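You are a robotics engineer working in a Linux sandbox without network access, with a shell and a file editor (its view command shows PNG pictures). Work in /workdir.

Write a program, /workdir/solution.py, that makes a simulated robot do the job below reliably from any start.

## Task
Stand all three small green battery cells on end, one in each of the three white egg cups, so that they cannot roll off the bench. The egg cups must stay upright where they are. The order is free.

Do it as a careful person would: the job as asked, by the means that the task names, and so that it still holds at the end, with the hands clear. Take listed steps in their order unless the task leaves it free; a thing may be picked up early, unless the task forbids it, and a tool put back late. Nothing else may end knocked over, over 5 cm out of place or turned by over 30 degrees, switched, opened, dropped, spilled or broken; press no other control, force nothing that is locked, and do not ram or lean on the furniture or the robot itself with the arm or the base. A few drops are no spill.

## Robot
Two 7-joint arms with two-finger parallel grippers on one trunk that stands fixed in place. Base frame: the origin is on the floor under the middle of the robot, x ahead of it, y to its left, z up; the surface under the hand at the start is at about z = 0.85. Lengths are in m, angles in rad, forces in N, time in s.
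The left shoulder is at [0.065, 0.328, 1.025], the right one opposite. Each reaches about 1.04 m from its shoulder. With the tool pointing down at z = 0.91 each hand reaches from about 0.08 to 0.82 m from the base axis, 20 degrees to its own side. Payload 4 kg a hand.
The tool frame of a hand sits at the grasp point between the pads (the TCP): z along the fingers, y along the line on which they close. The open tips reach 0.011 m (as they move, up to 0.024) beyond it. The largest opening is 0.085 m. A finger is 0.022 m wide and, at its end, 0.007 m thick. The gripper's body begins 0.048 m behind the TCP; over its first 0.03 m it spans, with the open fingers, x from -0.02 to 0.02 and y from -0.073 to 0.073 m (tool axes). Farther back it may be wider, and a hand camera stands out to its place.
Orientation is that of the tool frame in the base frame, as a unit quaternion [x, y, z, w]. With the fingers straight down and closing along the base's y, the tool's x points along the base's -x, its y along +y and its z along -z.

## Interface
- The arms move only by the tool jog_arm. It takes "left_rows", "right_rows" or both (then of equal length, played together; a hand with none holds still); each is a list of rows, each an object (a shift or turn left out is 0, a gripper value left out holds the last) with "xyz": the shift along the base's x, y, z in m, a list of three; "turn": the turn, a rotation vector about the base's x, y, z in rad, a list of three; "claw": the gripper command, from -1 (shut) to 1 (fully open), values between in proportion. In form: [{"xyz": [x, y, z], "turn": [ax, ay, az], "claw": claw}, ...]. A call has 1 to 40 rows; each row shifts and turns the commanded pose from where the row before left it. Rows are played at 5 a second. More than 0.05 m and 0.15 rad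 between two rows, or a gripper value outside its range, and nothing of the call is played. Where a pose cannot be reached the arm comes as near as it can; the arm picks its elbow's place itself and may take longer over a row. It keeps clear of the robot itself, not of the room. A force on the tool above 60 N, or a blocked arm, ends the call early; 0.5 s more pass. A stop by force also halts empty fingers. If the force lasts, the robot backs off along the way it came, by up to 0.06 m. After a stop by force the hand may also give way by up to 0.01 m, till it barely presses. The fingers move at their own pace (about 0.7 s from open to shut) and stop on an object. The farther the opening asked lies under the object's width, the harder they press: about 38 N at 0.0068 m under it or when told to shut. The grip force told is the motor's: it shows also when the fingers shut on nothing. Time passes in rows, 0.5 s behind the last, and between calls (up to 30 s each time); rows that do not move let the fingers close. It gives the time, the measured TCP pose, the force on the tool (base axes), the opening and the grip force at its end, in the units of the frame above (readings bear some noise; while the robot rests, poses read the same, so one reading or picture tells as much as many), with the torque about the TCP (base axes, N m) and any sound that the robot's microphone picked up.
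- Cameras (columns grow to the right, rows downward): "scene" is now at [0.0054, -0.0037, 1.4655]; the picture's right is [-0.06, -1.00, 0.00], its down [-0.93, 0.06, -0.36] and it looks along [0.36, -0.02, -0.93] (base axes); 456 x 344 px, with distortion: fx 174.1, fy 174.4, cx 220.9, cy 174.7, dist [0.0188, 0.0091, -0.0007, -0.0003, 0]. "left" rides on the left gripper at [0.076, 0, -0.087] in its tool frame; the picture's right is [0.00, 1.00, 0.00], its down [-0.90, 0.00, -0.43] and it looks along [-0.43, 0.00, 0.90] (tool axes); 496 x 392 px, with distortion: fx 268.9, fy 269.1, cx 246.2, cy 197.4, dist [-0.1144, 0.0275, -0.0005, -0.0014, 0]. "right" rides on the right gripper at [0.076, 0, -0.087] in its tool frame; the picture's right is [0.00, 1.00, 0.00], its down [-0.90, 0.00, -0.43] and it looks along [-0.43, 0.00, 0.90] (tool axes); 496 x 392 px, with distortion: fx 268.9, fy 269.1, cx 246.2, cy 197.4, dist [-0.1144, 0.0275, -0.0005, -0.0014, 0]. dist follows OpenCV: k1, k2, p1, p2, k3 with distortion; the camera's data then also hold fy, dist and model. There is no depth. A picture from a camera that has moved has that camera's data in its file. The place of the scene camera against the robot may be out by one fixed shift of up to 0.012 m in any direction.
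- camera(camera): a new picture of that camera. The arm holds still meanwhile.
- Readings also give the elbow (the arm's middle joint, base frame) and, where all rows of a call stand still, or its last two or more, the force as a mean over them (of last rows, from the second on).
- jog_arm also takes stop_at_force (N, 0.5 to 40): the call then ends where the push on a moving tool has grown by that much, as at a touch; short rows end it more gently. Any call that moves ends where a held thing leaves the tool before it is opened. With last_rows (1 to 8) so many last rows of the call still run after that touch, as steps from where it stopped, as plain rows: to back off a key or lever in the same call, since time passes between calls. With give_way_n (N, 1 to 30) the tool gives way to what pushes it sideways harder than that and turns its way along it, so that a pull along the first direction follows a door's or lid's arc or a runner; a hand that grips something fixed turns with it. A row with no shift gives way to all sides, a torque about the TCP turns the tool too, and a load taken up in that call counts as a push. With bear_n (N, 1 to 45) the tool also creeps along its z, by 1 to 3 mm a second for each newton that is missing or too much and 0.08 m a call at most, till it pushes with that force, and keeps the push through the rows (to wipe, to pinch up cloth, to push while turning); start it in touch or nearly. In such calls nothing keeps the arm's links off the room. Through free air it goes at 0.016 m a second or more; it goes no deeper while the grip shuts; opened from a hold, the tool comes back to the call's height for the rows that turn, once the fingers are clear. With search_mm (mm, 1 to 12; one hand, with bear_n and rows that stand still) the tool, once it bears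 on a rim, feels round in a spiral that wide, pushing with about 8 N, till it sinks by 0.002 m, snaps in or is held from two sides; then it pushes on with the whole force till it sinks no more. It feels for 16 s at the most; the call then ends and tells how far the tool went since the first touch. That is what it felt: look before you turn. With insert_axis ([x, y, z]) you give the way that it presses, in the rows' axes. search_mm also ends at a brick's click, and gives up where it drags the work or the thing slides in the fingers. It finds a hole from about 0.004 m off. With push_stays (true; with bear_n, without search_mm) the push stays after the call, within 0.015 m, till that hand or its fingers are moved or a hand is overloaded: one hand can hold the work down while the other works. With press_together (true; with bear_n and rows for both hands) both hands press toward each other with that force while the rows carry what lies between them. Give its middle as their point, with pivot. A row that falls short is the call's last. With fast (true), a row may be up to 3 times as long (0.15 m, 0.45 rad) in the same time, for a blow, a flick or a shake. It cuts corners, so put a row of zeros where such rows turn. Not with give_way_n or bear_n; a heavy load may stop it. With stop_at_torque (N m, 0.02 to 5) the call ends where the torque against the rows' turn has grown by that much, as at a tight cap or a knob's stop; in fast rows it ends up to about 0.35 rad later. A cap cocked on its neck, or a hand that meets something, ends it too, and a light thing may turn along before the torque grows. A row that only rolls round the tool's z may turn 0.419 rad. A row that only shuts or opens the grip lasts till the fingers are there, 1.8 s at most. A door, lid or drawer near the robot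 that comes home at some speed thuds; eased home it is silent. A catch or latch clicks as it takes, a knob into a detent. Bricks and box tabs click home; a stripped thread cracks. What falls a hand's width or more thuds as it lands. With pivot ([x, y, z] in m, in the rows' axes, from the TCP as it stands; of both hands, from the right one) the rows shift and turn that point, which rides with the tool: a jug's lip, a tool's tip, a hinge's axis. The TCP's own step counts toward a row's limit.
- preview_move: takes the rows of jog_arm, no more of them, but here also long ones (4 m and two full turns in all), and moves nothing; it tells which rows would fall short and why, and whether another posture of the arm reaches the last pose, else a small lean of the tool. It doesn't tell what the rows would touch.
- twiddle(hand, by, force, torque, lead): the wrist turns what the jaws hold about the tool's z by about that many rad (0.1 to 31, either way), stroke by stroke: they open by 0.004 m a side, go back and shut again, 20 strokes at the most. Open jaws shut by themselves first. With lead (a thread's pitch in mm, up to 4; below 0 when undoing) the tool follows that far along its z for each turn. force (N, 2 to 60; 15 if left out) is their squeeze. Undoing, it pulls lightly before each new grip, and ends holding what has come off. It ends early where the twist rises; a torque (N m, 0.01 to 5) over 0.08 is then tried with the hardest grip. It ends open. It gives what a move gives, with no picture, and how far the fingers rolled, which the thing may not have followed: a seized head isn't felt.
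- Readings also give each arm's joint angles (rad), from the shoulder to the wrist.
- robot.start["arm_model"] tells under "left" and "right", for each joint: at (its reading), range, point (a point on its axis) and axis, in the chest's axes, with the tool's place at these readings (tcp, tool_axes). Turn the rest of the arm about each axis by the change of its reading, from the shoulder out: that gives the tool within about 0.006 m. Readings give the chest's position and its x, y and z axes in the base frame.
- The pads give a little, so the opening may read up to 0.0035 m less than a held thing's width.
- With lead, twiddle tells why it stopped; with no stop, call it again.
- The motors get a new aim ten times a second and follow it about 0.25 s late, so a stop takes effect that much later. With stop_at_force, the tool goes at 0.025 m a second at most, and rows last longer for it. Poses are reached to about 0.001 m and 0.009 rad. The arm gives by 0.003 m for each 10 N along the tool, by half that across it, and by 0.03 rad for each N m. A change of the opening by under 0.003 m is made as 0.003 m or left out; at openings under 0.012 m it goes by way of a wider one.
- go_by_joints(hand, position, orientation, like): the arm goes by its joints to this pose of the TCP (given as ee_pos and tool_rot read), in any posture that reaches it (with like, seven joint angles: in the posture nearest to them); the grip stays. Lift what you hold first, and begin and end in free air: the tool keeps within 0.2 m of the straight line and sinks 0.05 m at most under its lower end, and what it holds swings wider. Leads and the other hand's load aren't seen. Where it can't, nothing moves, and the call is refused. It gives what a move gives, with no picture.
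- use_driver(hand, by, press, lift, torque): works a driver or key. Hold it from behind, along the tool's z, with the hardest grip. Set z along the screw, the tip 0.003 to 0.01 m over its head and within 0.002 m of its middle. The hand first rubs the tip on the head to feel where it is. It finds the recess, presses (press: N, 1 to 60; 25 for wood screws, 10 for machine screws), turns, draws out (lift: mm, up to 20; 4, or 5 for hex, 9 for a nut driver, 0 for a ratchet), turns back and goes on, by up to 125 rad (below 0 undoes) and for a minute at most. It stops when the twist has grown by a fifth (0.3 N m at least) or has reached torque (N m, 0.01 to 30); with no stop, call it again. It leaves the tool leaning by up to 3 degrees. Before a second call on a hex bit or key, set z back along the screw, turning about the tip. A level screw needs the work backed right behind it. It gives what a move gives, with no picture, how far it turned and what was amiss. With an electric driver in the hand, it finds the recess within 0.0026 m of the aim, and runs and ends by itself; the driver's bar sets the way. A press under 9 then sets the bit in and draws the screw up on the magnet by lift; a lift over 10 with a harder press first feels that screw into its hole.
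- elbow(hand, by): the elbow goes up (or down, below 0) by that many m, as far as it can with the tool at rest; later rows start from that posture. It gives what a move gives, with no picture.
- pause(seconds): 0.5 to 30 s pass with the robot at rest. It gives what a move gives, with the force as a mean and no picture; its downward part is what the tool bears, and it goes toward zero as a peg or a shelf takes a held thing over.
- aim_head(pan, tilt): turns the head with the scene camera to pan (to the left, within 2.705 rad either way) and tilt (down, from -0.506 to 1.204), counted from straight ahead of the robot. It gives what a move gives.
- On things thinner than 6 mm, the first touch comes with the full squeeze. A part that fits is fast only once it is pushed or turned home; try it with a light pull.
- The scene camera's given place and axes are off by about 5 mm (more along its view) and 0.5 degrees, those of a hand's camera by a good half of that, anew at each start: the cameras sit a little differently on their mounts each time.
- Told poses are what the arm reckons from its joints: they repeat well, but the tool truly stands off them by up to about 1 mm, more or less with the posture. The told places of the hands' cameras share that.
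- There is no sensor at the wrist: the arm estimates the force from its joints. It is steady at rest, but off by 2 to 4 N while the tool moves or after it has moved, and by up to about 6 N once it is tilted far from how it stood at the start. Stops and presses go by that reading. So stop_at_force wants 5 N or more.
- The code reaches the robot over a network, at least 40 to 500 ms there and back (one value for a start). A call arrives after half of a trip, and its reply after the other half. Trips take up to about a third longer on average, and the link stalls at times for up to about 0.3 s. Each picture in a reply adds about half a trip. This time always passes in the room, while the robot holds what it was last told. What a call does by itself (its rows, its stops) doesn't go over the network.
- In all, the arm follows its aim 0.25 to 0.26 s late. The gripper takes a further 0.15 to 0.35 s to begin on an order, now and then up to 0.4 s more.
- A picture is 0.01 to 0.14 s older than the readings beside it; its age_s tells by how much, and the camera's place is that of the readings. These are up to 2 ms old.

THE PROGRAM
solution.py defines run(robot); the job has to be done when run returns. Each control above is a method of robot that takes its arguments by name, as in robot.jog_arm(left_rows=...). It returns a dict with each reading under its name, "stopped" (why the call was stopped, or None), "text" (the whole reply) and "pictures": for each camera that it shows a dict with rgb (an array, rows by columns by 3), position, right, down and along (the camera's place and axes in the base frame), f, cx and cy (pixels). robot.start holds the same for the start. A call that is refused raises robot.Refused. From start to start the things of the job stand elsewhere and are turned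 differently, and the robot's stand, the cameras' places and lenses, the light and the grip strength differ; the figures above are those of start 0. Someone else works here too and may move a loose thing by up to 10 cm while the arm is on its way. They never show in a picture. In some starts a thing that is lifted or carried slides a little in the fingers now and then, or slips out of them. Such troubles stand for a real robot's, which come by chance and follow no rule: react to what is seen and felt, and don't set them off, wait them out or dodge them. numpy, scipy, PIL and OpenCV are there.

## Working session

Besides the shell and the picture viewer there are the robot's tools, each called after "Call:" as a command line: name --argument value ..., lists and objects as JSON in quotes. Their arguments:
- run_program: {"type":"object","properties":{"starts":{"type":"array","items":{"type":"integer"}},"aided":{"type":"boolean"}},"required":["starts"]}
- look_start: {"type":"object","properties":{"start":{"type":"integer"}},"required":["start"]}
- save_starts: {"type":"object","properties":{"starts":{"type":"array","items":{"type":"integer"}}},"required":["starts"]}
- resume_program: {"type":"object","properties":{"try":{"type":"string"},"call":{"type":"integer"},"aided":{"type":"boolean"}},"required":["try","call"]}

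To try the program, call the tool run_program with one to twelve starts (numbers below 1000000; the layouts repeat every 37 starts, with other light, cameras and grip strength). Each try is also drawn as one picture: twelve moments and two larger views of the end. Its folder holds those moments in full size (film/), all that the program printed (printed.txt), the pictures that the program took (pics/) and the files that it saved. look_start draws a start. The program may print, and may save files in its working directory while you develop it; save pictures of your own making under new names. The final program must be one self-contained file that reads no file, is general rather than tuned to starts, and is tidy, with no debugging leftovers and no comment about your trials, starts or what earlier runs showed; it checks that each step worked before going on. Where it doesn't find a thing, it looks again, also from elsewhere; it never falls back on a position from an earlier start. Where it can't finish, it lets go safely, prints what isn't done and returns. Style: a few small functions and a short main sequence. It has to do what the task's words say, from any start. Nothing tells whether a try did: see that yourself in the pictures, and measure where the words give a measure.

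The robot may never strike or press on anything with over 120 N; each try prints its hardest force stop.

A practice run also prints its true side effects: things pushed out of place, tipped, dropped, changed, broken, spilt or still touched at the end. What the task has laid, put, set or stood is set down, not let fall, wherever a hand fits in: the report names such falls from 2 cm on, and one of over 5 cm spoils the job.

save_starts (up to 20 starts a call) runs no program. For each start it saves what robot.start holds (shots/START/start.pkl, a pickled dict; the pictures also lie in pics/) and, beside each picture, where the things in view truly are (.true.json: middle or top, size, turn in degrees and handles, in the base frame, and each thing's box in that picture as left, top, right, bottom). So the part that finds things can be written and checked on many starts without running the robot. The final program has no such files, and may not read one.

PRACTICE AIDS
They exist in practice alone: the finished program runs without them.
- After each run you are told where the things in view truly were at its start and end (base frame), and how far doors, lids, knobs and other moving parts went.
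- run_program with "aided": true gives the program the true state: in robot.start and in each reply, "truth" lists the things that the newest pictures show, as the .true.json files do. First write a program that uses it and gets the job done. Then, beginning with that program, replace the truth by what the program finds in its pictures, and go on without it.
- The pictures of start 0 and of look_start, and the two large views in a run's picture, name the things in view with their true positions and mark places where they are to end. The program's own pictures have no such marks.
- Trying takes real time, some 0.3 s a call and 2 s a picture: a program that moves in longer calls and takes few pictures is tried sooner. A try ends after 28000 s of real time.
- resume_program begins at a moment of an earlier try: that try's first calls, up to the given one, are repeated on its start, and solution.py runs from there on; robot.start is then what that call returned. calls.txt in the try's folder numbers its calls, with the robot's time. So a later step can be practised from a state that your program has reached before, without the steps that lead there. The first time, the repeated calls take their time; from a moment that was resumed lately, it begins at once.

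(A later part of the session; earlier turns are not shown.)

View /workdir/runs/023_start1039/film.png

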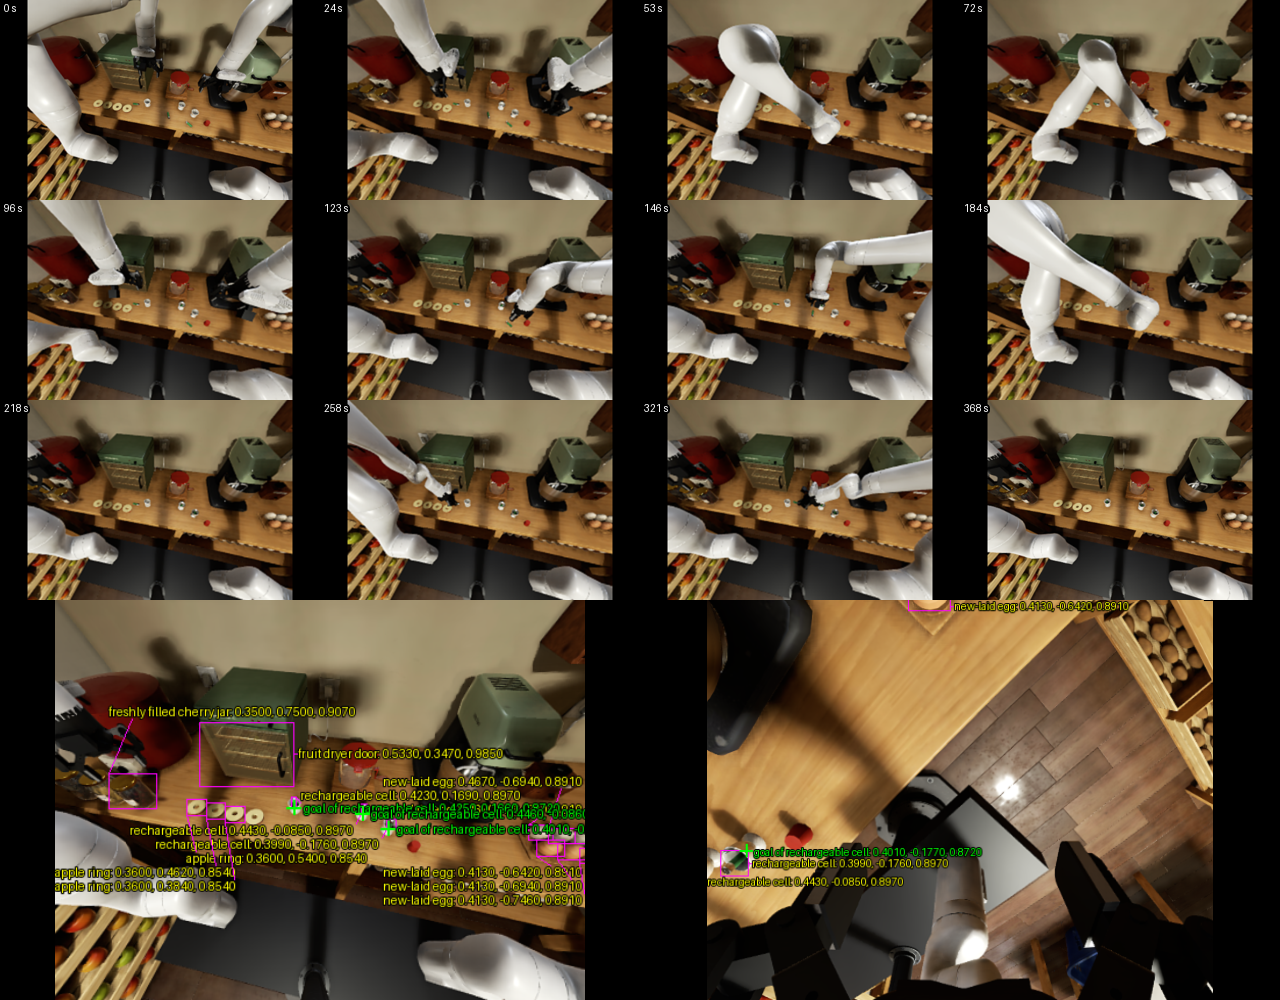

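```bash
cd /workdir && sed -n 1,480p solution.py
```

```text
"""Stand three green battery cells on their flat ends, one in each of three egg cups.

Each round surveys the bench with both hand cameras, plans one move and carries it out.
A cell is gripped at its silver end by a leaning hand, which then leans the other way to
upend it. A cell that leaves no room for that grip is first laid down in a better place.
Poses are (position, rotation matrix) pairs in the robot's base frame.
"""
import contextlib
import itertools
from collections import namedtuple

import cv2
import numpy as np
from scipy import ndimage
from scipy.optimize import least_squares
from scipy.spatial.transform import Rotation

COUNT = 3
BENCH = 0.85
CUP_FLOOR, RIM, RIM_RADIUS = BENCH + 0.022, BENCH + 0.046, 0.0242
LENGTH, GREEN_LENGTH, RADIUS = 0.05, 0.037, 0.00675
AHEAD, LEFT, UP = np.eye(3)
LEVEL, ANYWHERE = AHEAD + LEFT, np.ones(3)
FINGERS_DOWN = np.diag([-1.0, 1.0, -1.0])

TIP_HOLD, DROOP, CARRY_HEIGHT = 0.009, 0.001, BENCH + 0.085
MOVING_COST, TOO_COSTLY = 7, 50
NO_WAY = (np.inf, None, None)
ROUNDS, MOST_IDLE_ROUNDS = 30, 3

# Poses of the left hand as (position, lean toward the robot, twist); the right hand mirrors them.
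PARKED = ((0.28, 0.55, 1.13), 0, 1.25 * np.pi)
VIEWPOINTS = (((0.31, 0.3, 1.17), 0.25, 1.45 * np.pi), ((0.32, 0.2, 1.17), 0.35, np.pi),
              ((0.30, 0.2, 1.17), 0.25, 0.5 * np.pi), ((0.29, 0.2, 1.17), 0.25, 0.2))
VIEWPOINT_SHIFTS = ((0, 0, 0), (0, 0.1, -0.04), (0.02, -0.04, -0.07))
ELBOW_UP, ELBOW_RADIUS = [-0.8, 0, 0, 1.6, 0, 1.6, 0], 0.05

# A cell's axis runs from its flat green foot to its silver end; a cup is the middle of its rim.
Cell = namedtuple("Cell", "foot axis")
Scene = namedtuple("Scene", "cups cells clutter front back failed")
Grasp = namedtuple("Grasp", "cost along pose held opening width")
Job = namedtuple("Job", "cost cell grasp pick inward target place")


class Setback(Exception):
    """A step did not go as planned; holds the reason and any hand pose that is better avoided."""


# Geometry

def turn(vector):
    return cv2.Rodrigues(np.asarray(vector, float))[0]


def turn_between(a, b):
    return Rotation.from_matrix(b @ a.T).as_rotvec()


def unit(vectors):
    return vectors / (np.linalg.norm(vectors, axis=-1, keepdims=True) + 1e-12)


def level(angles):
    """Level unit vectors at these angles from the x axis."""
    return np.stack([np.cos(angles), np.sin(angles), np.zeros_like(angles)], -1)


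def apart(a, b):
    """The distance as seen from above."""
    return np.linalg.norm((a - b)[..., :2], axis=-1)


def grid(xs, ys, z):
    return np.stack(np.broadcast_arrays(xs[:, None], ys[None], z), -1)


def middle(cell):
    return cell.foot + LENGTH / 2 * cell.axis


def spine(cell):
    return cell.foot + np.outer(np.linspace(0, LENGTH, 6), cell.axis)


# Seeing

class View:
    """A hand camera's picture as colour features; mount is its error of place and aim."""

    def __init__(self, picture, mount):
        self.picture, self.mount = picture, mount
        smooth = cv2.GaussianBlur(picture["rgb"].astype("f4"), (0, 0), 0.6)
        red, green, blue = np.log(smooth + 8).transpose(2, 0, 1)
        row, column = np.indices(red.shape)
        fingers = (row > 228) & (abs(column - picture["cx"]) > 78) | (row > 345)
        colour = cv2.GaussianBlur(np.dstack([blue - red, 1.5 * (green - np.maximum(red, blue))]), (0, 0), 1.2)
        features = (blue, blue - green, np.minimum(green - np.maximum(red, blue), 0.45),
                    np.linalg.norm(np.gradient(colour, axis=(0, 1)), axis=(0, 3)))
        self.bright, self.pale, self.green, self.edges = (np.where(fingers, np.nan, f) for f in features)

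    def place(self):
        axes = np.array([self.picture[k] for k in ("right", "down", "along")])
        return self.picture["position"] + self.mount[:3] @ axes, turn(self.mount[3:]) @ axes

    def project(self, points):
        position, axes = self.place()
        local = (points - position) @ axes.T
        x, y = (local[..., i] / np.maximum(local[..., 2], 1e-3) for i in (0, 1))
        k1, k2, p1, p2, _ = self.picture["dist"]
        r2 = x * x + y * y
        gain = 1 + k1 * r2 + k2 * r2 * r2 + 2 * p1 * y + 2 * p2 * x
        return np.array([self.picture["cx"] + self.picture["f"] * (x * gain + p2 * r2),
                         self.picture["cy"] + self.picture["fy"] * (y * gain + p1 * r2)])

    def sample(self, image, points):
        """The image's values at a 2-D array of points, NaN where they are out of sight."""
        return cv2.remap(image, *self.project(points).astype("f4"), cv2.INTER_LINEAR, borderValue=np.nan)

    def shows(self, point):
        around = point + 0.028 * level(np.arange(12) * np.pi / 6)
        return np.isfinite(self.sample(self.pale, around[None])).all()


def search_area(step, z):
    return grid(np.arange(0.16, 0.66, step), np.arange(-0.54, 0.54, step), z)


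def agreed(views, feature, points, share):
    """The value of a feature that this share of the views reach, and at least two of them."""
    values = -np.sort([-view.sample(getattr(view, feature), points) for view in views], 0)
    rank = np.maximum(np.ceil(share * np.isfinite(values).sum(0)), 2).astype(int) - 1
    return np.nan_to_num(np.take_along_axis(values, rank[None], 0)[0], nan=-0.2)


def peaks(score, points, spacing, least):
    """The points where the score peaks above least, the best first."""
    while score.max() > least:
        best = points.reshape(-1, 3)[score.argmax()]
        score = np.where(apart(points, best) < spacing, least, score)
        yield best


def rim_score(view, points):
    """How well a pale ring of a rim's size fits at each point of a level grid, from -1 to 1."""
    step = points[1, 0, 0] - points[0, 0, 0]
    half = round(RIM_RADIUS / step) + 4
    offsets = np.mgrid[-half:half + 1, -half:half + 1] * step
    radius = np.hypot(*offsets) + 1e-9
    ring = np.exp(-0.5 * ((radius - RIM_RADIUS) / step) ** 2)
    score = 0
    for image in (view.bright, view.pale):
        slopes = np.array(np.gradient(view.sample(image, points), step))
        slopes = np.nan_to_num(slopes / np.hypot(np.hypot(*slopes), 60))
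        for slope, kernel in zip(slopes, offsets / radius * ring / ring.sum()):
            score = score - cv2.filter2D(slope, -1, kernel, borderType=cv2.BORDER_CONSTANT) / 2
    return score


def fit_rim(view, near):
    """The middle of the rim within about 15 mm of a point, and how well it fits."""
    offsets = np.arange(-86, 87) * 0.0005
    points = grid(near[0] + offsets, near[1] + offsets, RIM)
    score, points = (cv2.resize(a[55:-55, 55:-55], None, fx=3, fy=3, interpolation=cv2.INTER_CUBIC)
                     for a in (rim_score(view, points), points))
    return points.reshape(-1, 3)[score.argmax()], score.max()


def find_cups(views, mounts):
    """The middles of the rims; the cameras' mount errors are fitted along with them."""
    points = search_area(0.001, RIM)
    votes = sum(np.maximum(cv2.dilate(rim_score(view, points), np.ones((13, 13))) - 0.35, 0) for view in views)
    rough = list(itertools.islice(peaks(cv2.GaussianBlur(votes, (0, 0), 4), points, 0.04, 0.2), COUNT))
    fits = [(view, k, *fit_rim(view, cup)) for k, cup in enumerate(rough) for view in views if view.shows(cup)]
    sights = [(view, k, view.project(rim)) for view, k, rim, score in fits if score > 0.35]

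    def misfit(values):
        mounts[:] = values[:12].reshape(2, 6)
        cups = np.c_[values[12:].reshape(-1, 2), [RIM] * len(rough)]
        pixels = [(view.project(cups[k]) - pixel) / 0.4 for view, k, pixel in sights]
        return np.concatenate(pixels + list(mounts / np.repeat([0.003, 0.005], 3)))

    first = np.concatenate([np.zeros(12)] + [cup[:2] for cup in rough])
    values = least_squares(misfit, first, loss="soft_l1", f_scale=1.5, x_scale=0.001).x
    misfit(values)
    return [np.r_[cup, RIM] for cup in values[12:].reshape(-1, 2)]


def on_cell(view, feet, axes, along, across):
    """Points on the side that each cell turns to the camera, or beside it, as (cell, point, xyz)."""
    sight = feet + GREEN_LENGTH / 2 * axes - view.place()[0]
    sideways = unit(np.cross(axes, sight))
    shows_foot = (sight * axes).sum(1, keepdims=True) > 0
    bulge = np.sqrt(np.maximum(RADIUS ** 2 - across ** 2, 0))
    bulge = bulge * np.where(shows_foot, np.clip(along / GREEN_LENGTH * 2 - 1, -1, 1), 1)
    surface = np.stack(np.broadcast_arrays(along, across, bulge), -1)
    return feet[:, None] + surface @ np.stack([axes, sideways, np.cross(axes, sideways)], 1)


def body_score(view, feet, axes):
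    """How much greener than its border each guessed cell is."""
    along, across = np.mgrid[-2.5:27, -7:8].reshape(2, -1) * [[GREEN_LENGTH / 25], [RADIUS / 4.5]]
    body = (abs(across) < RADIUS) & (along > 0) & (along < GREEN_LENGTH)
    green = view.sample(view.green, on_cell(view, feet, axes, along, across))
    return np.nan_to_num(green[:, body].mean(1) - green[:, ~body].mean(1))


def cap_score(views, cell):
    """How pale it is where the cell's silver cap would be."""
    along, across = np.mgrid[0.040:0.0485:0.001, -0.004:0.0045:0.001].reshape(2, -1)
    return np.nanmean([view.sample(view.pale, on_cell(view, cell.foot[None], cell.axis[None], along, across))
                       for view in views])


def fit_cell(views, cell, shift, swing):
    """Random search for the best fitting cell; shift and swing are its first spreads along x, y, z."""
    random = np.random.default_rng(0)
    for scale in 0.8 ** np.arange(18):
        noise = scale * random.normal(size=(2, 60, 3)) * (np.arange(60) > 0)[:, None]
        axes = unit(cell.axis + noise[0] * swing)
        feet = cell.foot + noise[1] * shift + GREEN_LENGTH / 2 * (cell.axis - axes) * np.sign(shift)
        scores = np.mean([body_score(view, feet, axes) for view in views], 0)
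        cell = Cell(feet[scores.argmax()], axes[scores.argmax()])
    return cell, scores.max()


def fit_unknown_cell(views, near, freedom):
    """The same for a cell that may point any way."""
    cell, _ = fit_cell(views, Cell(near - GREEN_LENGTH / 2 * AHEAD, AHEAD), 0.005 * freedom, 1.5 * freedom)
    flipped = Cell(cell.foot + GREEN_LENGTH * cell.axis, -cell.axis)
    return fit_cell(views, max(cell, flipped, key=lambda c: cap_score(views, c)), 0.002 * freedom, 0.1 * freedom)


def fit_loose_cell(views, near):
    """The same for a cell that lies or stands on the bench, unless it clearly does neither."""
    flat = fit_unknown_cell(views, np.r_[near[:2], BENCH + RADIUS], LEVEL)
    upright = fit_cell(views, Cell(np.r_[near[:2], BENCH], UP), 0.005 * LEVEL, 0)
    free, score = fit_unknown_cell(views, near, ANYWHERE)
    return max(flat, upright, (free, score - 0.08 if middle(free)[2] > BENCH + 0.009 else 0), key=lambda fit: fit[1])


def lying(cell):
    return cell.foot[2] < BENCH + RADIUS + 0.001 and abs(cell.axis[2]) < 0.01


def in_cup(cell, cup):
    return apart(middle(cell), cup) < RIM_RADIUS and middle(cell)[2] > CUP_FLOOR


def standing_in(cup):
    return Cell(np.r_[cup[:2], CUP_FLOOR], UP)


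def stands(cell, cups):
    return abs(cell.axis[2]) > 0.99 and any(in_cup(cell, cup) for cup in cups)


def postures_in(cup):
    """The ways in which a cell can stand in a cup or lean on its rim, with either end up."""
    for way in level(np.arange(36) * np.pi / 18):
        rests = [(standing_in(cup).foot + out * way, UP) for out in (0.001, 0.0035, 0.006)]
        for tilt in np.radians([28, 37, 46]):
            axis = np.sin(tilt) * way + np.cos(tilt) * UP
            at_rim = cup + (RIM_RADIUS - 0.004 - RADIUS / axis[2]) * way
            rests.append((at_rim - (RIM - CUP_FLOOR - RADIUS * np.sin(tilt)) / axis[2] * axis, axis))
        for low, axis in rests:
            yield from (Cell(low, axis), Cell(low + LENGTH * axis, -axis))


def posture_scores(view, cup, feet, axes):
    """How much of the green at a cup each guessed cell explains, by tracing rays through the rim's plane."""
    offsets = np.arange(-0.039, 0.04, 0.002)
    points = grid(cup[0] + offsets, cup[1] + offsets, RIM)
    green = np.nan_to_num(view.sample(view.green, points) - 0.08).clip(0).ravel()
    points = points.reshape(-1, 3)
    rays = unit(points - view.place()[0])
    slope, along = axes @ rays.T, axes @ points.T - (feet * axes).sum(1, keepdims=True)
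    a, b = 1.000001 - slope ** 2, (points * rays).sum(1) - feet @ rays.T - slope * along
    c = ((points - feet[:, None]) ** 2).sum(2) - along ** 2 - RADIUS ** 2
    half_chord = np.sqrt(np.maximum(b * b - a * c, 0)) / a
    near, far = -b / a - half_chord, -b / a + half_chord
    hits = (along + slope * near < GREEN_LENGTH) & (np.maximum(slope * near, slope * far) > -along) & (near < far)
    shown = hits & ((near < 0) | (apart(points, cup) < RIM_RADIUS - 0.002))
    return (shown @ green) ** 2 / (shown.sum(1) + 1)


def fit_in_cup(views, cup):
    """The posture that fits best; a standing cell shows little of its green, so it gets a head start."""
    feet, axes = np.array(list(postures_in(cup))).transpose(1, 0, 2)
    best = np.argmax(sum(posture_scores(view, cup, feet, axes) for view in views) * (1 + 0.08 * (axes[:, 2] == 1)))
    return Cell(feet[best], axes[best])


def green_within(view, cup):
    offsets = np.arange(-0.02, 0.0205, 0.001)
    points = grid(cup[0] + offsets, cup[1] + offsets, RIM)
    return np.percentile(view.sample(view.green, points)[apart(points, cup) < 0.02], 96)


def paint_out(views, cell):
    """Take a cell's green out of the views, so that it isn't found twice."""
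    for view in views:
        ends = view.project(cell.foot + np.outer([0, GREEN_LENGTH], cell.axis)).T
        width = view.picture["f"] * 3 * RADIUS / np.linalg.norm(cell.foot - view.place()[0])
        cv2.line(view.green, *ends.clip(-9999, 9999).astype(int), -0.2, int(width) + 1)


def find_cells(views, cups, front):
    """The cells in the cups, then those on the bench, then any on top of other things."""
    cells = []
    for cup in cups:
        seen = [view for view in views if view.shows(cup)]
        if seen and np.mean([green_within(view, cup) for view in seen]) > 0.16:
            cells.append(fit_in_cup(seen, cup))
            paint_out(views, cells[-1])
    for height in (RADIUS, 0.025, 0.05):
        points = search_area(0.002, BENCH + height)
        green = agreed(views, "green", points, 0.6).clip(-0.25)
        spots = cv2.GaussianBlur(green, (0, 0), 2) - cv2.GaussianBlur(green, (0, 0), 8)
        for spot in itertools.islice(peaks(spots * (points[..., 0] > front - 0.01), points, 0.025, 0.13), 2 * COUNT):
            seen = [view for view in views if view.shows(spot)]
            if len(seen) > 1 and len(cells) < COUNT:
                cell, score = fit_loose_cell(seen, spot)
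                if score > 0.2:
                    cells.append(cell)
                    paint_out(views, cell)
    return cells


def sticks_out(view, cell):
    """How much farther the foot of a held cell shows along its axis than expected."""
    along, across = np.mgrid[-0.02:0.02:0.00025, -0.004:0.0045:0.001]
    points = on_cell(view, cell.foot[None], cell.axis[None], along.ravel(), across.ravel())
    green = np.nan_to_num(view.sample(view.green, points)).clip(0.05).reshape(along.shape).mean(1)
    rises = ndimage.gaussian_filter1d(green, 4, order=1)
    return -along[rises.argmax(), 0] if rises.max() > 0.008 else np.inf


def find_front(views):
    """The x of the bench's front edge: the strongest straight outline that the views agree on."""
    points = grid(np.arange(0.15, 0.42, 0.002), np.arange(-0.3, 0.3, 0.005), BENCH)
    steps = np.array([np.gradient(view.sample(view.bright, points), axis=0) for view in views])
    steps = np.nan_to_num(steps).sum((0, 2)) / np.maximum(np.isfinite(steps).sum((0, 2)), 1)
    return points[steps.argmax(), 0, 0]


def find_clutter(views, cups, cells, front):
    """Points on the outlines of other things, each at the height where the views agree best."""
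    heights = BENCH + np.arange(0, 0.036, 0.005)
    edges = np.array([agreed(views, "edges", search_area(0.004, z), 1) for z in heights])
    points = search_area(0.004, heights[edges.argmax(0)])[edges.max(0) > 0.06]
    keep = points[:, 0] > front + 0.01
    for cup in cups:
        keep &= apart(points, cup) > RIM_RADIUS + 0.015
    for cell in cells:
        keep &= apart(points[:, None], spine(cell)).min(1) > RADIUS + 0.009
    return points[keep]


def find_back(front, things, clutter):
    """The x up to which nothing tall stands: past all cups and cells, and short of the next long outline."""
    past = max([front] + [thing[0] for thing in things]) + 0.01
    outline = np.sort(clutter[clutter[:, 0] > past - 0.01, 0])[30:]
    return np.clip(outline[0] - 0.005, past, past + 0.05) if len(outline) else past


# Moving

def oriented(lean, twist):
    """The fingers-down hand, twisted about the vertical and then leant by a level rotation vector."""
    return turn(lean) @ turn(twist * UP) @ FINGERS_DOWN


def lean_and_twist(rot):
    axis = np.cross(rot[:, 2], UP)
    lean = unit(axis) * np.arctan2(np.linalg.norm(axis), -rot[2, 2])
    rest = turn(-lean) @ rot @ FINGERS_DOWN
    return lean, np.arctan2(rest[1, 0], rest[0, 0])


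def line(start, goal, step=0.03, long_way=False):
    """Poses from start to goal, at most step metres and 3.2 times as many radians apart."""
    (lean0, twist0), (lean1, twist1) = lean_and_twist(start[1]), lean_and_twist(goal[1])
    twist = (twist1 - twist0 + np.pi) % (2 * np.pi) - np.pi
    twist -= long_way * np.copysign(2 * np.pi, twist)
    shift, lean = goal[0] - start[0], lean1 - lean0
    count = int(max(np.linalg.norm(shift), (np.linalg.norm(lean) + abs(twist)) / 3.2) / step) + 1
    return [(start[0] + f * shift, oriented(lean0 + f * lean, twist0 + f * twist))
            for f in np.arange(1, count + 1) / count]


def shifted(pose, by):
    return pose[0] + by, pose[1]


def alike(a, b, distance, angle):
    return np.linalg.norm(a[0] - b[0]) < distance and np.linalg.norm(turn_between(a[1], b[1])) < angle


def as_rows(poses):
    """Rows are played to 0.1 mm, so the poses are rounded to that, lest the errors add up."""
    return [{"xyz": (b[0].round(4) - a[0].round(4)).tolist(), "turn": turn_between(a[1], b[1]).tolist()}
            for a, b in zip(poses, poses[1:])]


def hand_boxes(opening):
    """The +y half of the hand as (low, high) corners in the tool's axes; the finger comes first."""
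    y, tip = opening / 2, tip_reach(opening)
    return np.array([[(-0.011, y, tip - 0.038), (0.011, y + 0.009, tip)],
                     [(-0.020, 0, -0.048), (0.020, y + 0.016, tip - 0.037)],
                     [(-0.014, 0, -0.048), (0.014, y + 0.034, tip - 0.043)],
                     [(-0.020, 0, -0.100), (0.020, 0.063 + y / 4, -0.048)],
                     [(-0.057, 0, -0.125), (0.000, 0.025, -0.080)],
                     [(0.0000, 0, -0.125), (0.100, 0.017, -0.085)],
                     [(0.0000, 0, -0.168), (0.072, 0.046, -0.133)],
                     [(-0.042, 0, -0.350), (0.042, 0.042, -0.100)]])


def tip_reach(opening):
    """How far the fingertips reach beyond the TCP."""
    return 0.0247 - 1.5 * opening ** 2


def corners(boxes):
    half = np.concatenate([boxes[:, ends, range(3)] for ends in itertools.product((0, 1), repeat=3)])
    return np.vstack([half, half * (1, -1, 1)])


def extent(pose, points):
    """The largest x and the least z of points that ride with the tool."""
    placed = pose[0] + points @ pose[1].T
    return np.array([placed[:, 0].max(), placed[:, 2].min()])


def kept_clear(pose, points, farthest, lowest):
    """The pose, drawn back and raised as far as it takes to keep the points within these bounds."""
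    x, z = extent(pose, points)
    return shifted(pose, [min(0, farthest - x), 0, max(0, lowest - z)])


class Arm:
    """One arm with its hand and camera.

    pose is where it is, aim where it was told to be; postures are the (pose, joints) it took over cells.
    """

    def __init__(self, robot, name, mount):
        self.robot, self.name, self.mount = robot, name, mount
        self.side = 1 if name == "left" else -1
        self.model = {key: np.array(value, float) for key, value in robot.start["arm_model"][name].items()}
        self.chest = np.array(robot.start["chest position"])
        self.note(robot.start)
        self.aim, self.postures = self.pose, []

    def note(self, reply):
        self.pose = (np.array(reply[self.name + "_ee_pos"]),
                     Rotation.from_quat(reply[self.name + "_tool_rot"]).as_matrix())
        self.joints = np.array(reply[self.name + "_joint angles"])
        self.opening = reply[self.name + "_opening"]

    def forward(self, joints):
        """The tool's pose and each joint's point and axis."""
        model, rot, shift, points, axes = self.model, np.eye(3), self.chest, [], []
        for point, axis, angle in zip(model["point"], model["axis"], joints - model["at"]):
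            points.append(rot @ point + shift)
            axes.append(rot @ axis)
            rot = rot @ turn(axis * angle)
            shift = points[-1] - rot @ point
        return rot @ model["tcp"] + shift, rot @ model["tool_axes"].T, np.array(points), np.array(axes)

    def strain(self, joints, poses, back):
        """How near the joints come to their limits, and the arm to the furniture; and the last joints."""
        (low, high), worst = self.model["range"].T, 0
        for position, orientation in poses + poses[-1:]:
            tcp, rot, points, axes = self.forward(joints)
            jacobian = np.vstack([np.cross(axes, tcp - points).T, axes.T])
            error = np.r_[position - tcp, turn_between(rot, orientation)]
            joints = joints + jacobian.T @ np.linalg.solve(jacobian @ jacobian.T + 1e-4 * np.eye(6), error)
            spare = min(*(joints - low), *(high - joints), joints[3] - 0.3)
            worst = max(worst, shortfall(spare, 0.3, 9) + shortfall(joints[5] - 0.1, 0.3, 25)
                        + shortfall(back - points[3, 0] - ELBOW_RADIUS, 0.05, TOO_COSTLY)
```

```bash
cd /workdir && sed -n 481,952p solution.py; for s in 1003 1012 1021 1030 1039; do echo == $s; cat runs/023_start$s/printed.txt; done
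```

```text
                        + shortfall(points[3, 2] - CARRY_HEIGHT - ELBOW_RADIUS, 0.05, TOO_COSTLY)
                        + shortfall(apart(points[5], self.chest) - 0.1, 0.05, 9))
        return worst, joints

    def route(self, start, joints, goal, back, riders):
        """The easier way round to a goal, with the riders no farther out or down than need be."""
        ends = np.array([extent(start, riders), extent(goal, riders)])
        farthest, lowest = max(back - 0.03, *ends[:, 0]), min(CARRY_HEIGHT, *ends[:, 1])
        ways = []
        for long_way in (False, True):
            poses = [start]
            for pose in line(start, goal, 0.044, long_way):
                poses += line(poses[-1], kept_clear(pose, riders, farthest, lowest), 0.046)
            cost, last = self.strain(joints, poses, back)
            ways.append((cost + 0.02 * len(poses), poses[1:], last))
            if cost < 1:
                break
        return min(ways, key=lambda way: way[0])

    def can_follow(self, poses):
        poses = [self.aim] + poses[::-(len(poses) // 40 + 1)][::-1]
        try:
            return "short" not in self.robot.preview_move(**{self.name + "_rows": as_rows(poses)})["text"]
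        except self.robot.Refused:
            return False

    def way_to(self, goal, back=np.inf, load=()):
        riders = np.vstack([corners(hand_boxes(self.opening)), *load])
        return self.route(self.aim, self.joints, goal, back, riders)[1]

    def go_straight(self, goal):
        play({self: line(self.aim, goal)})

    def follow(self, poses):
        stopped = play({self: poses})
        if stopped:
            raise Setback(stopped)

    def lower(self, goal, beyond):
        """Go down to a goal and that far beyond it, or until a touch; tells the height above it."""
        near, end = shifted(goal, 0.01 * UP), shifted(goal, -beyond * UP)
        play({self: line(self.aim, near, 0.005) + line(near, end, 0.002)}, stop_at_force=6)
        return self.pose[0][2] - goal[0][2]

    def grip(self, opening):
        claw = float(np.clip(opening / 0.0427 - 1, -1, 1))
        self.note(self.robot.jog_arm(**{self.name + "_rows": [{"claw": claw}]}))

    def posed(self, position, lean, twist):
        return np.array(position) * (1, self.side, 1), oriented(-lean * LEFT, twist * self.side)

    def straighten(self):
        """At the parking place, take up the posture that leaves all joints room."""
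        if abs(self.joints - ELBOW_UP).max() > 0.7:
            with contextlib.suppress(self.robot.Refused):
                self.note(self.robot.elbow(hand=self.name, by=0.2))
                self.note(self.robot.go_by_joints(hand=self.name, position=self.aim[0].tolist(), like=ELBOW_UP,
                                                  orientation=Rotation.from_matrix(self.aim[1]).as_quat().tolist()))

    def look(self):
        return View(self.robot.camera(camera=self.name)["pictures"][self.name], self.mount)


def play(ways, **options):
    """Move one arm or both through their poses; tells why they stopped early, if they did."""
    robot, count = next(iter(ways)).robot, max(map(len, ways.values()))
    for first in range(0, count, 40):
        parts = {arm: (poses + poses[-1:] * count)[first:min(first + 40, count)] for arm, poses in ways.items()}
        try:
            reply = robot.jog_arm(**{arm.name + "_rows": as_rows([arm.aim] + parts[arm]) for arm in ways}, **options)
        except robot.Refused as refusal:
            return str(refusal)
        for arm in ways:
            arm.note(reply)
            arrived = not reply["stopped"] and alike(arm.pose, parts[arm][-1], 0.003, 0.03)
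            arm.aim = parts[arm][-1] if arrived else arm.pose
        if reply["stopped"]:
            return reply["stopped"]
    return None


def park(arms, back=np.inf):
    if not play({arm: arm.way_to(arm.posed(*PARKED), back) for arm in arms}):
        for arm in arms:
            arm.straighten()


# Planning

def shortfall(value, enough, at_zero):
    """A cost that sets in below enough and has grown to at_zero where the value is zero."""
    return at_zero * max(0, 1 - value / enough) ** 2


def affordable(ways):
    """Those of the ways, tuples that begin with a cost, that aren't too costly; the cheapest first."""
    return sorted((way for way in ways if way[0] < TOO_COSTLY), key=lambda way: way[0])


def make_grasp(cost, along, azimuth, tilt, skew=0, camera_up=True):
    """A grip this far along a cell that lies on the x axis with its foot at the origin.

    The hand leans by tilt toward azimuth; skew is an angle that the closing fingers take out.
    """
    azimuth, tilt, skew = np.radians([azimuth, tilt, skew])
    width = LENGTH if abs(np.sin(azimuth)) > 0.5 else 2 * RADIUS
    rot = oriented(tilt * np.cross(UP, level(azimuth)), azimuth + np.pi * (not camera_up))
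    depth = RADIUS - 0.0002
    corner = min(depth / np.tan(2 * tilt), 0.011) * level(azimuth) - depth * UP
    offset = corner - tip_reach(width) * rot[:, 2] + 0.011 * rot[:, 0] * np.sign(rot[2, 0])
    pose, held = ((along * AHEAD + turn(angle * UP) @ offset, turn(angle * UP) @ rot) for angle in (skew, 0))
    return Grasp(cost, along, pose, held, width * 1.1 + 0.009 + 0.03 * abs(skew), width)


def standing_grasps():
    """Grips on the silver end, with the hand leaning away from the cell."""
    return [make_grasp(abs(tilt - 45) / 20, LENGTH - TIP_HOLD, 0, tilt) for tilt in (35, 45, 55)]


def moving_grasps(cell):
    """Grips across the cell or from end to end; a cell that doesn't lie flat is gripped at its upper end."""
    ends = [TIP_HOLD, LENGTH - TIP_HOLD]
    spots = [*itertools.product(ends, (0, 180), [0]), (LENGTH / 2, 90, 0), (LENGTH / 2, 270, 0),
             *itertools.product((0.014, LENGTH / 2, 0.036), (0, 180), (0, -18, 18, -35, 35))]
    if abs(cell.axis[2]) > 0.3:
        spots = [spot for spot in spots if spot[0] == ends[int(cell.axis[2] > 0)]]
    return [make_grasp(abs(skew) / 10 + (azimuth % 180) / 45 + abs(along - LENGTH / 2) * 100 + (not camera_up) / 2,
                       along, azimuth, tilt, skew, camera_up)
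            for along, azimuth, skew in spots for tilt in (3, 15, 25, 35, 45, 55)
            for camera_up in (True, False) if camera_up or tilt < 45]


def hand_poses(cell, grip):
    """The poses in which the hand has this grip on the cell, with its fingers side by side."""
    frame = turn(np.arctan2(cell.axis[1], cell.axis[0]) * UP) @ turn(-np.arcsin(cell.axis[2].clip(-1, 1)) * LEFT)
    for roll in [0] if lying(cell) else np.arange(24) * np.pi / 12:
        rot = frame @ turn(roll * AHEAD)
        if abs(rot[2] @ grip[1][:, 1]) < 0.2:
            yield cell.foot + rot @ grip[0], rot @ grip[1]


def obstacles(scene, but_cell, but_cup=None):
    """Points on all that the hand must miss, each repeated down to the bench."""
    ring = level(np.arange(20) * np.pi / 10)
    tops = [scene.clutter] + [cup + RIM_RADIUS * ring for cup in scene.cups if cup is not but_cup]
    tops += [point + RADIUS * (ring[::4] + UP * lying(cell))
             for cell in scene.cells if cell is not but_cell for point in spine(cell)]
    points = np.vstack([np.vstack(tops) - drop * UP for drop in np.arange(0, 0.07, 0.012)])
    return points[points[:, 2] > BENCH + 0.002]


def crowding(scene, pose, opening, points):
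    """The cost of the hand being near the furniture, the bench or an obstacle, or where it failed before."""
    boxes = hand_boxes(opening)
    x, z = extent(pose, corners(boxes[1:]))
    cost = shortfall(scene.back - x, 0.02, 4) + shortfall(scene.back - x + 0.015, 0.015, 40)
    cost += shortfall(z - BENCH, 0.012, 40) + 5 * sum(alike(pose, other, 0.03, 0.3) for other in scene.failed)
    if cost < TOO_COSTLY:
        local = (points[apart(points, pose[0]) < 0.2] - pose[0]) @ pose[1]
        local[:, 1] = abs(local[:, 1])
        outside = np.maximum(boxes[:, :1] - local, local - boxes[:, 1:])
        gaps = np.linalg.norm(np.maximum(outside, 0), axis=2) + np.minimum(outside.max(2), 0)
        cost += shortfall(gaps[0].min(initial=1), 0.008, 10) + shortfall(gaps[1:].min(initial=1), 0.014, 16)
    return cost


def room_inward(scene, cell, pose, opening, points):
    """The level shift that takes a gripped cell well away from the bench's edge, as far as there is room."""
    shifts, allowed = [0 * AHEAD], crowding(scene, pose, opening, points) + 1
    for way in level(np.radians([0, -40, 40])):
        for shift in np.outer(np.arange(0.01, 0.13, 0.01), way):
            if (middle(cell)[0] + shift[0] > scene.front + 0.12
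                    or apart(points[:, None], spine(cell) + shift).min() < RADIUS + 0.006
                    or crowding(scene, shifted(pose, shift), opening, points) > allowed):
                break
            shifts.append(shift)
    return max(shifts, key=lambda shift: shift[0] - abs(shift[1]) / 4)


def picks(scene, cell, grasps):
    """The easiest ways to grip a cell, as jobs that have no target yet."""
    points, deeper = obstacles(scene, cell), scene._replace(back=max(scene.back, middle(cell)[0] + 0.01))
    ways = affordable((grasp.cost + crowding(deeper, pose, grasp.opening, points), grasp, pose)
                      for grasp in grasps for pose in hand_poses(cell, grasp.pose))
    for cost, grasp, pose in ways[:20]:
        inward = room_inward(scene, cell, pose, grasp.width, points)
        # Should the cell slip, it would tumble toward the end that it is held by.
        landing = middle(cell) + inward + 4.5 * (grasp.along - LENGTH / 2) * cell.axis
        risk = min(shortfall(landing[0] - scene.front, 0.04, 14), 18)
        yield Job(cost + risk, cell, grasp, pose, inward, None, None)


def standing_jobs(scene, cell):
    """All ways to stand this cell in a cup that holds no other."""
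    rank = sum(other.foot[1] < cell.foot[1] for other in scene.cells if other is not cell
               and not stands(other, scene.cups))
    cups = [cup for cup in sorted(scene.cups, key=lambda cup: cup[1])
            if not any(in_cup(other, cup) for other in scene.cells)]
    for job, (k, cup) in itertools.product(picks(scene, cell, standing_grasps()), enumerate(cups)):
        points, target = obstacles(scene, cell, cup), standing_in(cup)
        for place in hand_poses(target, job.grasp.held):
            more = abs(k - rank) + crowding(scene, place, job.grasp.opening, points)
            yield job._replace(cost=job.cost + more, target=target, place=place)


def roomy_places(scene, cell):
    """Ways for this cell to lie elsewhere, clear of other things and easy to upend."""
    points, grasp, tighter = obstacles(scene, cell), standing_grasps()[1], scene._replace(back=scene.back - 0.01)
    spots = grid(np.arange(scene.front + 0.045, scene.back, 0.02), np.arange(-0.24, 0.25, 0.03), BENCH + RADIUS)
    for spot in spots.reshape(-1, 3):
        room = shortfall(apart(points, spot).min() - 0.025, 0.025, 20) + shortfall(spot[0] - scene.front, 0.13, 12)
        for axis in level(np.radians(np.arange(80, 281, 20))) if room < 6 else ():
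            target = Cell(spot - LENGTH / 2 * axis, axis)
            cost = room + abs(axis[1]) + 6 * apart(spot, middle(cell))
            cost += crowding(tighter, next(hand_poses(target, grasp.held)), grasp.opening + 0.01, points)
            if cost < 10:
                yield cost, target


def moving_jobs(scene, cell):
    """All ways to lay this cell down somewhere better."""
    points, places = obstacles(scene, cell), list(roomy_places(scene, cell))
    for job, (more, target) in itertools.product(picks(scene, cell, moving_grasps(cell)), places):
        place = next(hand_poses(target, job.grasp.held))
        more += MOVING_COST + crowding(scene, place, job.grasp.opening, points)
        yield job._replace(cost=job.cost + more, target=target, place=place)


def load(pose, cell):
    """The ends of a held cell in the tool's axes."""
    return (cell.foot + np.outer([0, LENGTH], cell.axis) - pose[0]) @ pose[1]


def riders(job):
    """The corners of the hand and the ends of the cell in it, in the tool's axes."""
    return np.vstack([corners(hand_boxes(job.grasp.opening)), load(job.pick, job.cell)])


def hover(pose, job, back):
    """The pose above this one that has the hand and the cell in it at the carrying height."""
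    return kept_clear(pose, riders(job), back + 0.005, CARRY_HEIGHT)


def rehearse_pick(arm, job, back):
    """The cost for the arm's joints of fetching the cell, the poses on that way, and the last joints."""
    above = hover(job.pick, job, back)
    cost, poses, joints = arm.route(arm.aim, arm.joints, above, back, corners(hand_boxes(job.grasp.opening)))
    joints = next((taken for pose, taken in arm.postures[::-1] if alike(pose, above, 0.06, 0.4)), joints)
    dip = line(above, job.pick) + line(job.pick, hover(shifted(job.pick, job.inward), job, back))
    dip_cost, joints = arm.strain(joints, dip, back)
    return cost + dip_cost, poses + dip, joints


def rehearse_place(arm, job, back, joints):
    """The same for taking it to its target, without the joints."""
    start, over = hover(shifted(job.pick, job.inward), job, back), hover(job.place, job, back)
    cost, poses, joints = arm.route(start, joints, over, back, riders(job))
    descent = line(over, job.place)
    return cost + arm.strain(joints, descent, back)[0], poses + descent


def rehearsals(arms, jobs, back):
    """The jobs that suit an arm, roughly the cheapest first, as (cost, arm, job, poses)."""
    fetches, waiting, ways = {}, [], []
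    for job, arm in itertools.product([job for job in jobs if job.cost < TOO_COSTLY], arms):
        if (arm, id(job.pick)) not in fetches:
            fetches[arm, id(job.pick)] = rehearse_pick(arm, job, back)
        cost, poses, joints = fetches[arm, id(job.pick)]
        waiting.append((job.cost + cost, arm, job, poses, joints))
    for cost, arm, job, poses, joints in affordable(waiting)[:500]:
        while ways and ways[0][0] < cost + 3:
            yield ways.pop(0)
        more, later = rehearse_place(arm, job, back, joints)
        ways = affordable(ways + [(cost + more, arm, job, poses + later)])
    yield from ways


def best_way(arms, jobs, back):
    """The cheapest of the jobs that an arm can follow, as (cost, arm, job)."""
    for cost, arm, job, poses in itertools.islice(rehearsals(arms, jobs, back), 25):
        if arm.can_follow(poses):
            return cost, arm, job
    return NO_WAY


def best_standing(arms, scene, cell):
    return best_way(arms, standing_jobs(scene, cell), scene.back)


def best_moving(arms, scene, cell):
    """A move after which the cell can be stood up, at the cost of both."""
    tried = []
    for cost, arm, job, poses in itertools.islice(rehearsals(arms, moving_jobs(scene, cell), scene.back), 60):
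        if all(apart(job.target.foot, way[2].target.foot) > 0.05 for way in tried) and arm.can_follow(poses):
            later = scene._replace(cells=[job.target if other is cell else other for other in scene.cells])
            tried.append((cost + best_standing(arms, later, job.target)[0], arm, job))
            if tried[-1][0] < cost + MOVING_COST or len(tried) > 3:
                break
    return min(tried, key=lambda way: way[0], default=NO_WAY)


def plan(arms, scene):
    """The arm and the job to do next, or None for both."""
    loose = [cell for cell in scene.cells if not stands(cell, scene.cups)]
    ways = [NO_WAY] + [best_standing(arms, scene, cell) for cell in loose if lying(cell)]
    if min(way[0] for way in ways) > MOVING_COST + 3:
        ways += [best_moving(arms, scene, cell) for cell in loose]
    return min(ways, key=lambda way: way[0])[1:]


# Doing the job

def take_views(arms, shift):
    views = []
    for position, lean, twist in VIEWPOINTS:
        play({arm: arm.way_to(arm.posed(np.add(position, shift), lean, twist)) for arm in arms})
        views += [arm.look() for arm in arms]
    park(arms)
    return views


def survey(arms, mounts):
    """What is on the bench; looks again from elsewhere while something is missing."""
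    taken = []
    for shift in VIEWPOINT_SHIFTS:
        taken += take_views(arms, shift)
        views = [View(view.picture, view.mount) for view in taken]
        mounts[:] = 0
        cups, front = find_cups(views, mounts), find_front(views)
        cells = find_cells(views, cups, front)
        if len(cups) == len(cells) == COUNT:
            break
    clutter = find_clutter(views, cups, cells, front)
    return Scene(cups, cells, clutter, front, find_back(front, cups + [*map(middle, cells)], clutter), [])


def carried_along(pose, before, after):
    """The pose that is to the cell after what this one is to the cell before."""
    rot = turn(np.cross(before.axis, after.axis))
    return after.foot + rot @ (pose[0] - before.foot), rot @ pose[1]


def holds(arm, grasp):
    return grasp.width - 0.004 < arm.opening < grasp.opening - 0.005


def in_hand(pose, ends):
    foot, top = pose[0] + ends @ pose[1].T
    return Cell(foot, unit(top - foot))


def look_again(arm, expected):
    """A lying cell as a look from close by shows it."""
    cell, score = fit_cell([arm.look()], expected, 0.004 * LEVEL, 0.15 * LEVEL)
    if score < 0.22 or apart(middle(cell), middle(expected)) > 0.012 or cell.axis @ expected.axis < 0.96:
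        raise Setback("the cell is no longer where it was")
    return cell


def approach(arm, job, back):
    """Go over the cell. The arm picks its own posture on the way, so the job is then rehearsed anew."""
    arm.grip(job.grasp.opening)
    arm.follow(arm.way_to(hover(job.pick, job, back), back))
    arm.postures.append((arm.aim, arm.joints))
    if best_way([arm], [job], back) is NO_WAY:
        raise Setback("the arm's posture over the cell leaves no free way on", job.place)


def pick_up(arm, job, back):
    """Grip the cell; gives its ends in the tool's axes."""
    cell = look_again(arm, job.cell) if lying(job.cell) else job.cell
    pick = carried_along(job.pick, job.cell, cell)
    arm.follow(line(arm.aim, hover(pick, job, back)))
    if arm.lower(pick, 0) > 0.003:
        raise Setback("the hand met something on its way down", pick)
    arm.grip(0)
    if not holds(arm, job.grasp):
        raise Setback("the fingers did not close on the cell", pick)
    return load(arm.pose, cell)


def aim_at_cup(arm, job, ends):
    """The pose that stands the held cell on the cup's floor, after a look at both."""
    view, ends = arm.look(), ends * (1, 0, 1)
    out = sticks_out(view, in_hand(arm.pose, ends))
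    if not -0.006 < out < 0.012:
        raise Setback("the cell doesn't sit right in the fingers", job.place)
    rim, score = fit_rim(view, job.target.foot)
    if score < 0.25 or score > 0.6 and apart(rim, job.target.foot) > 0.008:
        raise Setback("the cup is no longer where it was", job.place)
    place = carried_along(job.place, in_hand(job.place, ends + out * unit(ends[0] - ends[1])), job.target)
    return shifted(place, -DROOP * unit(place[1][:, 2] * LEVEL))


def deliver(arm, job, ends, back):
    """Take the gripped cell away from the edge, lift it, carry it and lower it until it touches."""
    loose, inside = shifted(arm.aim, 0.004 * UP), shifted(arm.aim, 0.004 * UP + job.inward)
    arm.follow([loose] + line(loose, inside, 0.012) + line(inside, hover(inside, job, back), 0.006))
    arm.follow(arm.way_to(hover(job.place, job, back), back, ends))
    if not holds(arm, job.grasp):
        raise Setback("the cell slipped out of the fingers")
    if lying(job.target):
        arrived = arm.lower(job.place, 0) < 0.012
    else:
        place = aim_at_cup(arm, job, ends)
        arm.follow(line(arm.aim, hover(place, job, back)))
        arrived = -0.006 < arm.lower(place, 0.009) < 0.009
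    if not arrived:
        raise Setback("the cell did not touch down at the height of its target", job.place)


def put_back(arm, job, pick, ends, back):
    """Lower a cell that can't be delivered onto the place that it came from."""
    arm.go_straight(hover(arm.aim, job, back))
    if not play({arm: arm.way_to(hover(pick, job, back), back, ends)}):
        arm.lower(pick, 0)
    elif holds(arm, job.grasp):
        arm.lower(shifted(arm.aim, (pick[0][2] - arm.aim[0][2]) * UP), 0)


def let_go(arm, job, back):
    """Open the fingers, rise until the whole hand is above the things on the bench, and park."""
    arm.grip(job.grasp.opening)
    arm.go_straight(shifted(hover(arm.aim, job, back), 0.01 * UP))
    park([arm], back)
    arm.grip(1)


def move_cell(arm, job, back):
    approach(arm, job, back)
    ends = pick_up(arm, job, back)
    pick = shifted(arm.aim, job.inward)
    try:
        deliver(arm, job, ends, back)
    except Setback:
        if holds(arm, job.grasp):
            put_back(arm, job, pick, ends, back)
        raise


def attempt(arm, job, scene):
    try:
        move_cell(arm, job, scene.back)
    except Setback as setback:
        print("Trying again:", setback.args[0])
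        scene.failed.extend(setback.args[1:])
    let_go(arm, job, scene.back)


def empty_cups(scene):
    return COUNT - sum(any(stands(cell, [cup]) for cell in scene.cells) for cup in scene.cups)


def run(robot):
    mounts = np.zeros((2, 6))
    arms = [Arm(robot, name, mount) for name, mount in zip(("left", "right"), mounts)]
    for arm in arms:
        arm.go_straight(shifted(arm.aim, (PARKED[0][0] - arm.aim[0][0]) * AHEAD))
    park(arms)
    scene, idle_rounds = survey(arms, mounts), 0
    for _ in range(ROUNDS):
        if not empty_cups(scene) or idle_rounds == MOST_IDLE_ROUNDS:
            break
        arm, job = plan(arms, scene)
        if job:
            attempt(arm, job, scene)
        else:
            print("Looking again: no free way to a cell and a cup was found")
        idle_rounds = 0 if job else idle_rounds + 1
        scene = survey(arms, mounts)._replace(back=scene.back, failed=scene.failed)
    missing = empty_cups(scene)
    print(f"Not done: {missing} of the cups hold no standing cell." if missing else "All cells stand in their cups.")
== 1003
Trying again: the arm's posture over the cell leaves no free way on
All cells stand in their cups.
== 1012
Trying again: the fingers did not close on the cell
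All cells stand in their cups.
== 1021
All cells stand in their cups.
== 1030
All cells stand in their cups.
== 1039
All cells stand in their cups.
```

```bash
cd /workdir && ls -d runs/02[0-3]_* ; for d in $(ls -d runs/*_start3[2-6] runs/023_*); do echo "== $d"; cat $d/printed.txt; done; cmp solution.py dev/final_v2.py && echo final-in-place; python3 -m py_compile solution.py && echo compiles
```

```text
runs/020_start27
runs/021_start118
runs/021_start119
runs/021_start122
runs/021_start124
runs/021_start128
runs/021_start134
runs/021_start64
runs/021_start95
runs/022_start32
runs/022_start33
runs/022_start34
runs/022_start35
runs/022_start36
runs/023_start1003
runs/023_start1012
runs/023_start1021
runs/023_start1030
runs/023_start1039
== runs/022_start32
Trying again: the fingers did not close on the cell
Trying again: stopped in row 10 (right hand): the held thing left the tool; the commanded pose is now the measured one
Trying again: stopped in row 9 (left hand): the held thing left the tool; the commanded pose is now the measured one
Trying again: stopped in row 13 (right hand): the held thing left the tool; the commanded pose is now the measured one
All cells stand in their cups.
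== runs/022_start33
Trying again: stopped in row 13 (right hand): the held thing left the tool; the commanded pose is now the measured one
Trying again: the fingers did not close on the cell
Trying again: the arm's posture over the cell leaves no free way on
Trying again: stopped in row 1 (right hand): the held thing left the tool; the commanded pose is now the measured one
Trying again: the cell did not touch down at the height of its target
All cells stand in their cups.
== runs/022_start34
Trying again: stopped in row 11 (right hand): the held thing left the tool; the commanded pose is now the measured one
Trying again: stopped in row 10 (left hand): the held thing left the tool; the commanded pose is now the measured one
Trying again: stopped in row 8 (left hand): the held thing left the tool; the commanded pose is now the measured one
All cells stand in their cups.
== runs/022_start35
All cells stand in their cups.
== runs/022_start36
All cells stand in their cups.
== runs/023_start1003
Trying again: the arm's posture over the cell leaves no free way on
All cells stand in their cups.
== runs/023_start1012
Trying again: the fingers did not close on the cell
All cells stand in their cups.
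== runs/023_start1021
All cells stand in their cups.
== runs/023_start1030
All cells stand in their cups.
== runs/023_start1039
All cells stand in their cups.
final-in-place
compiles
```

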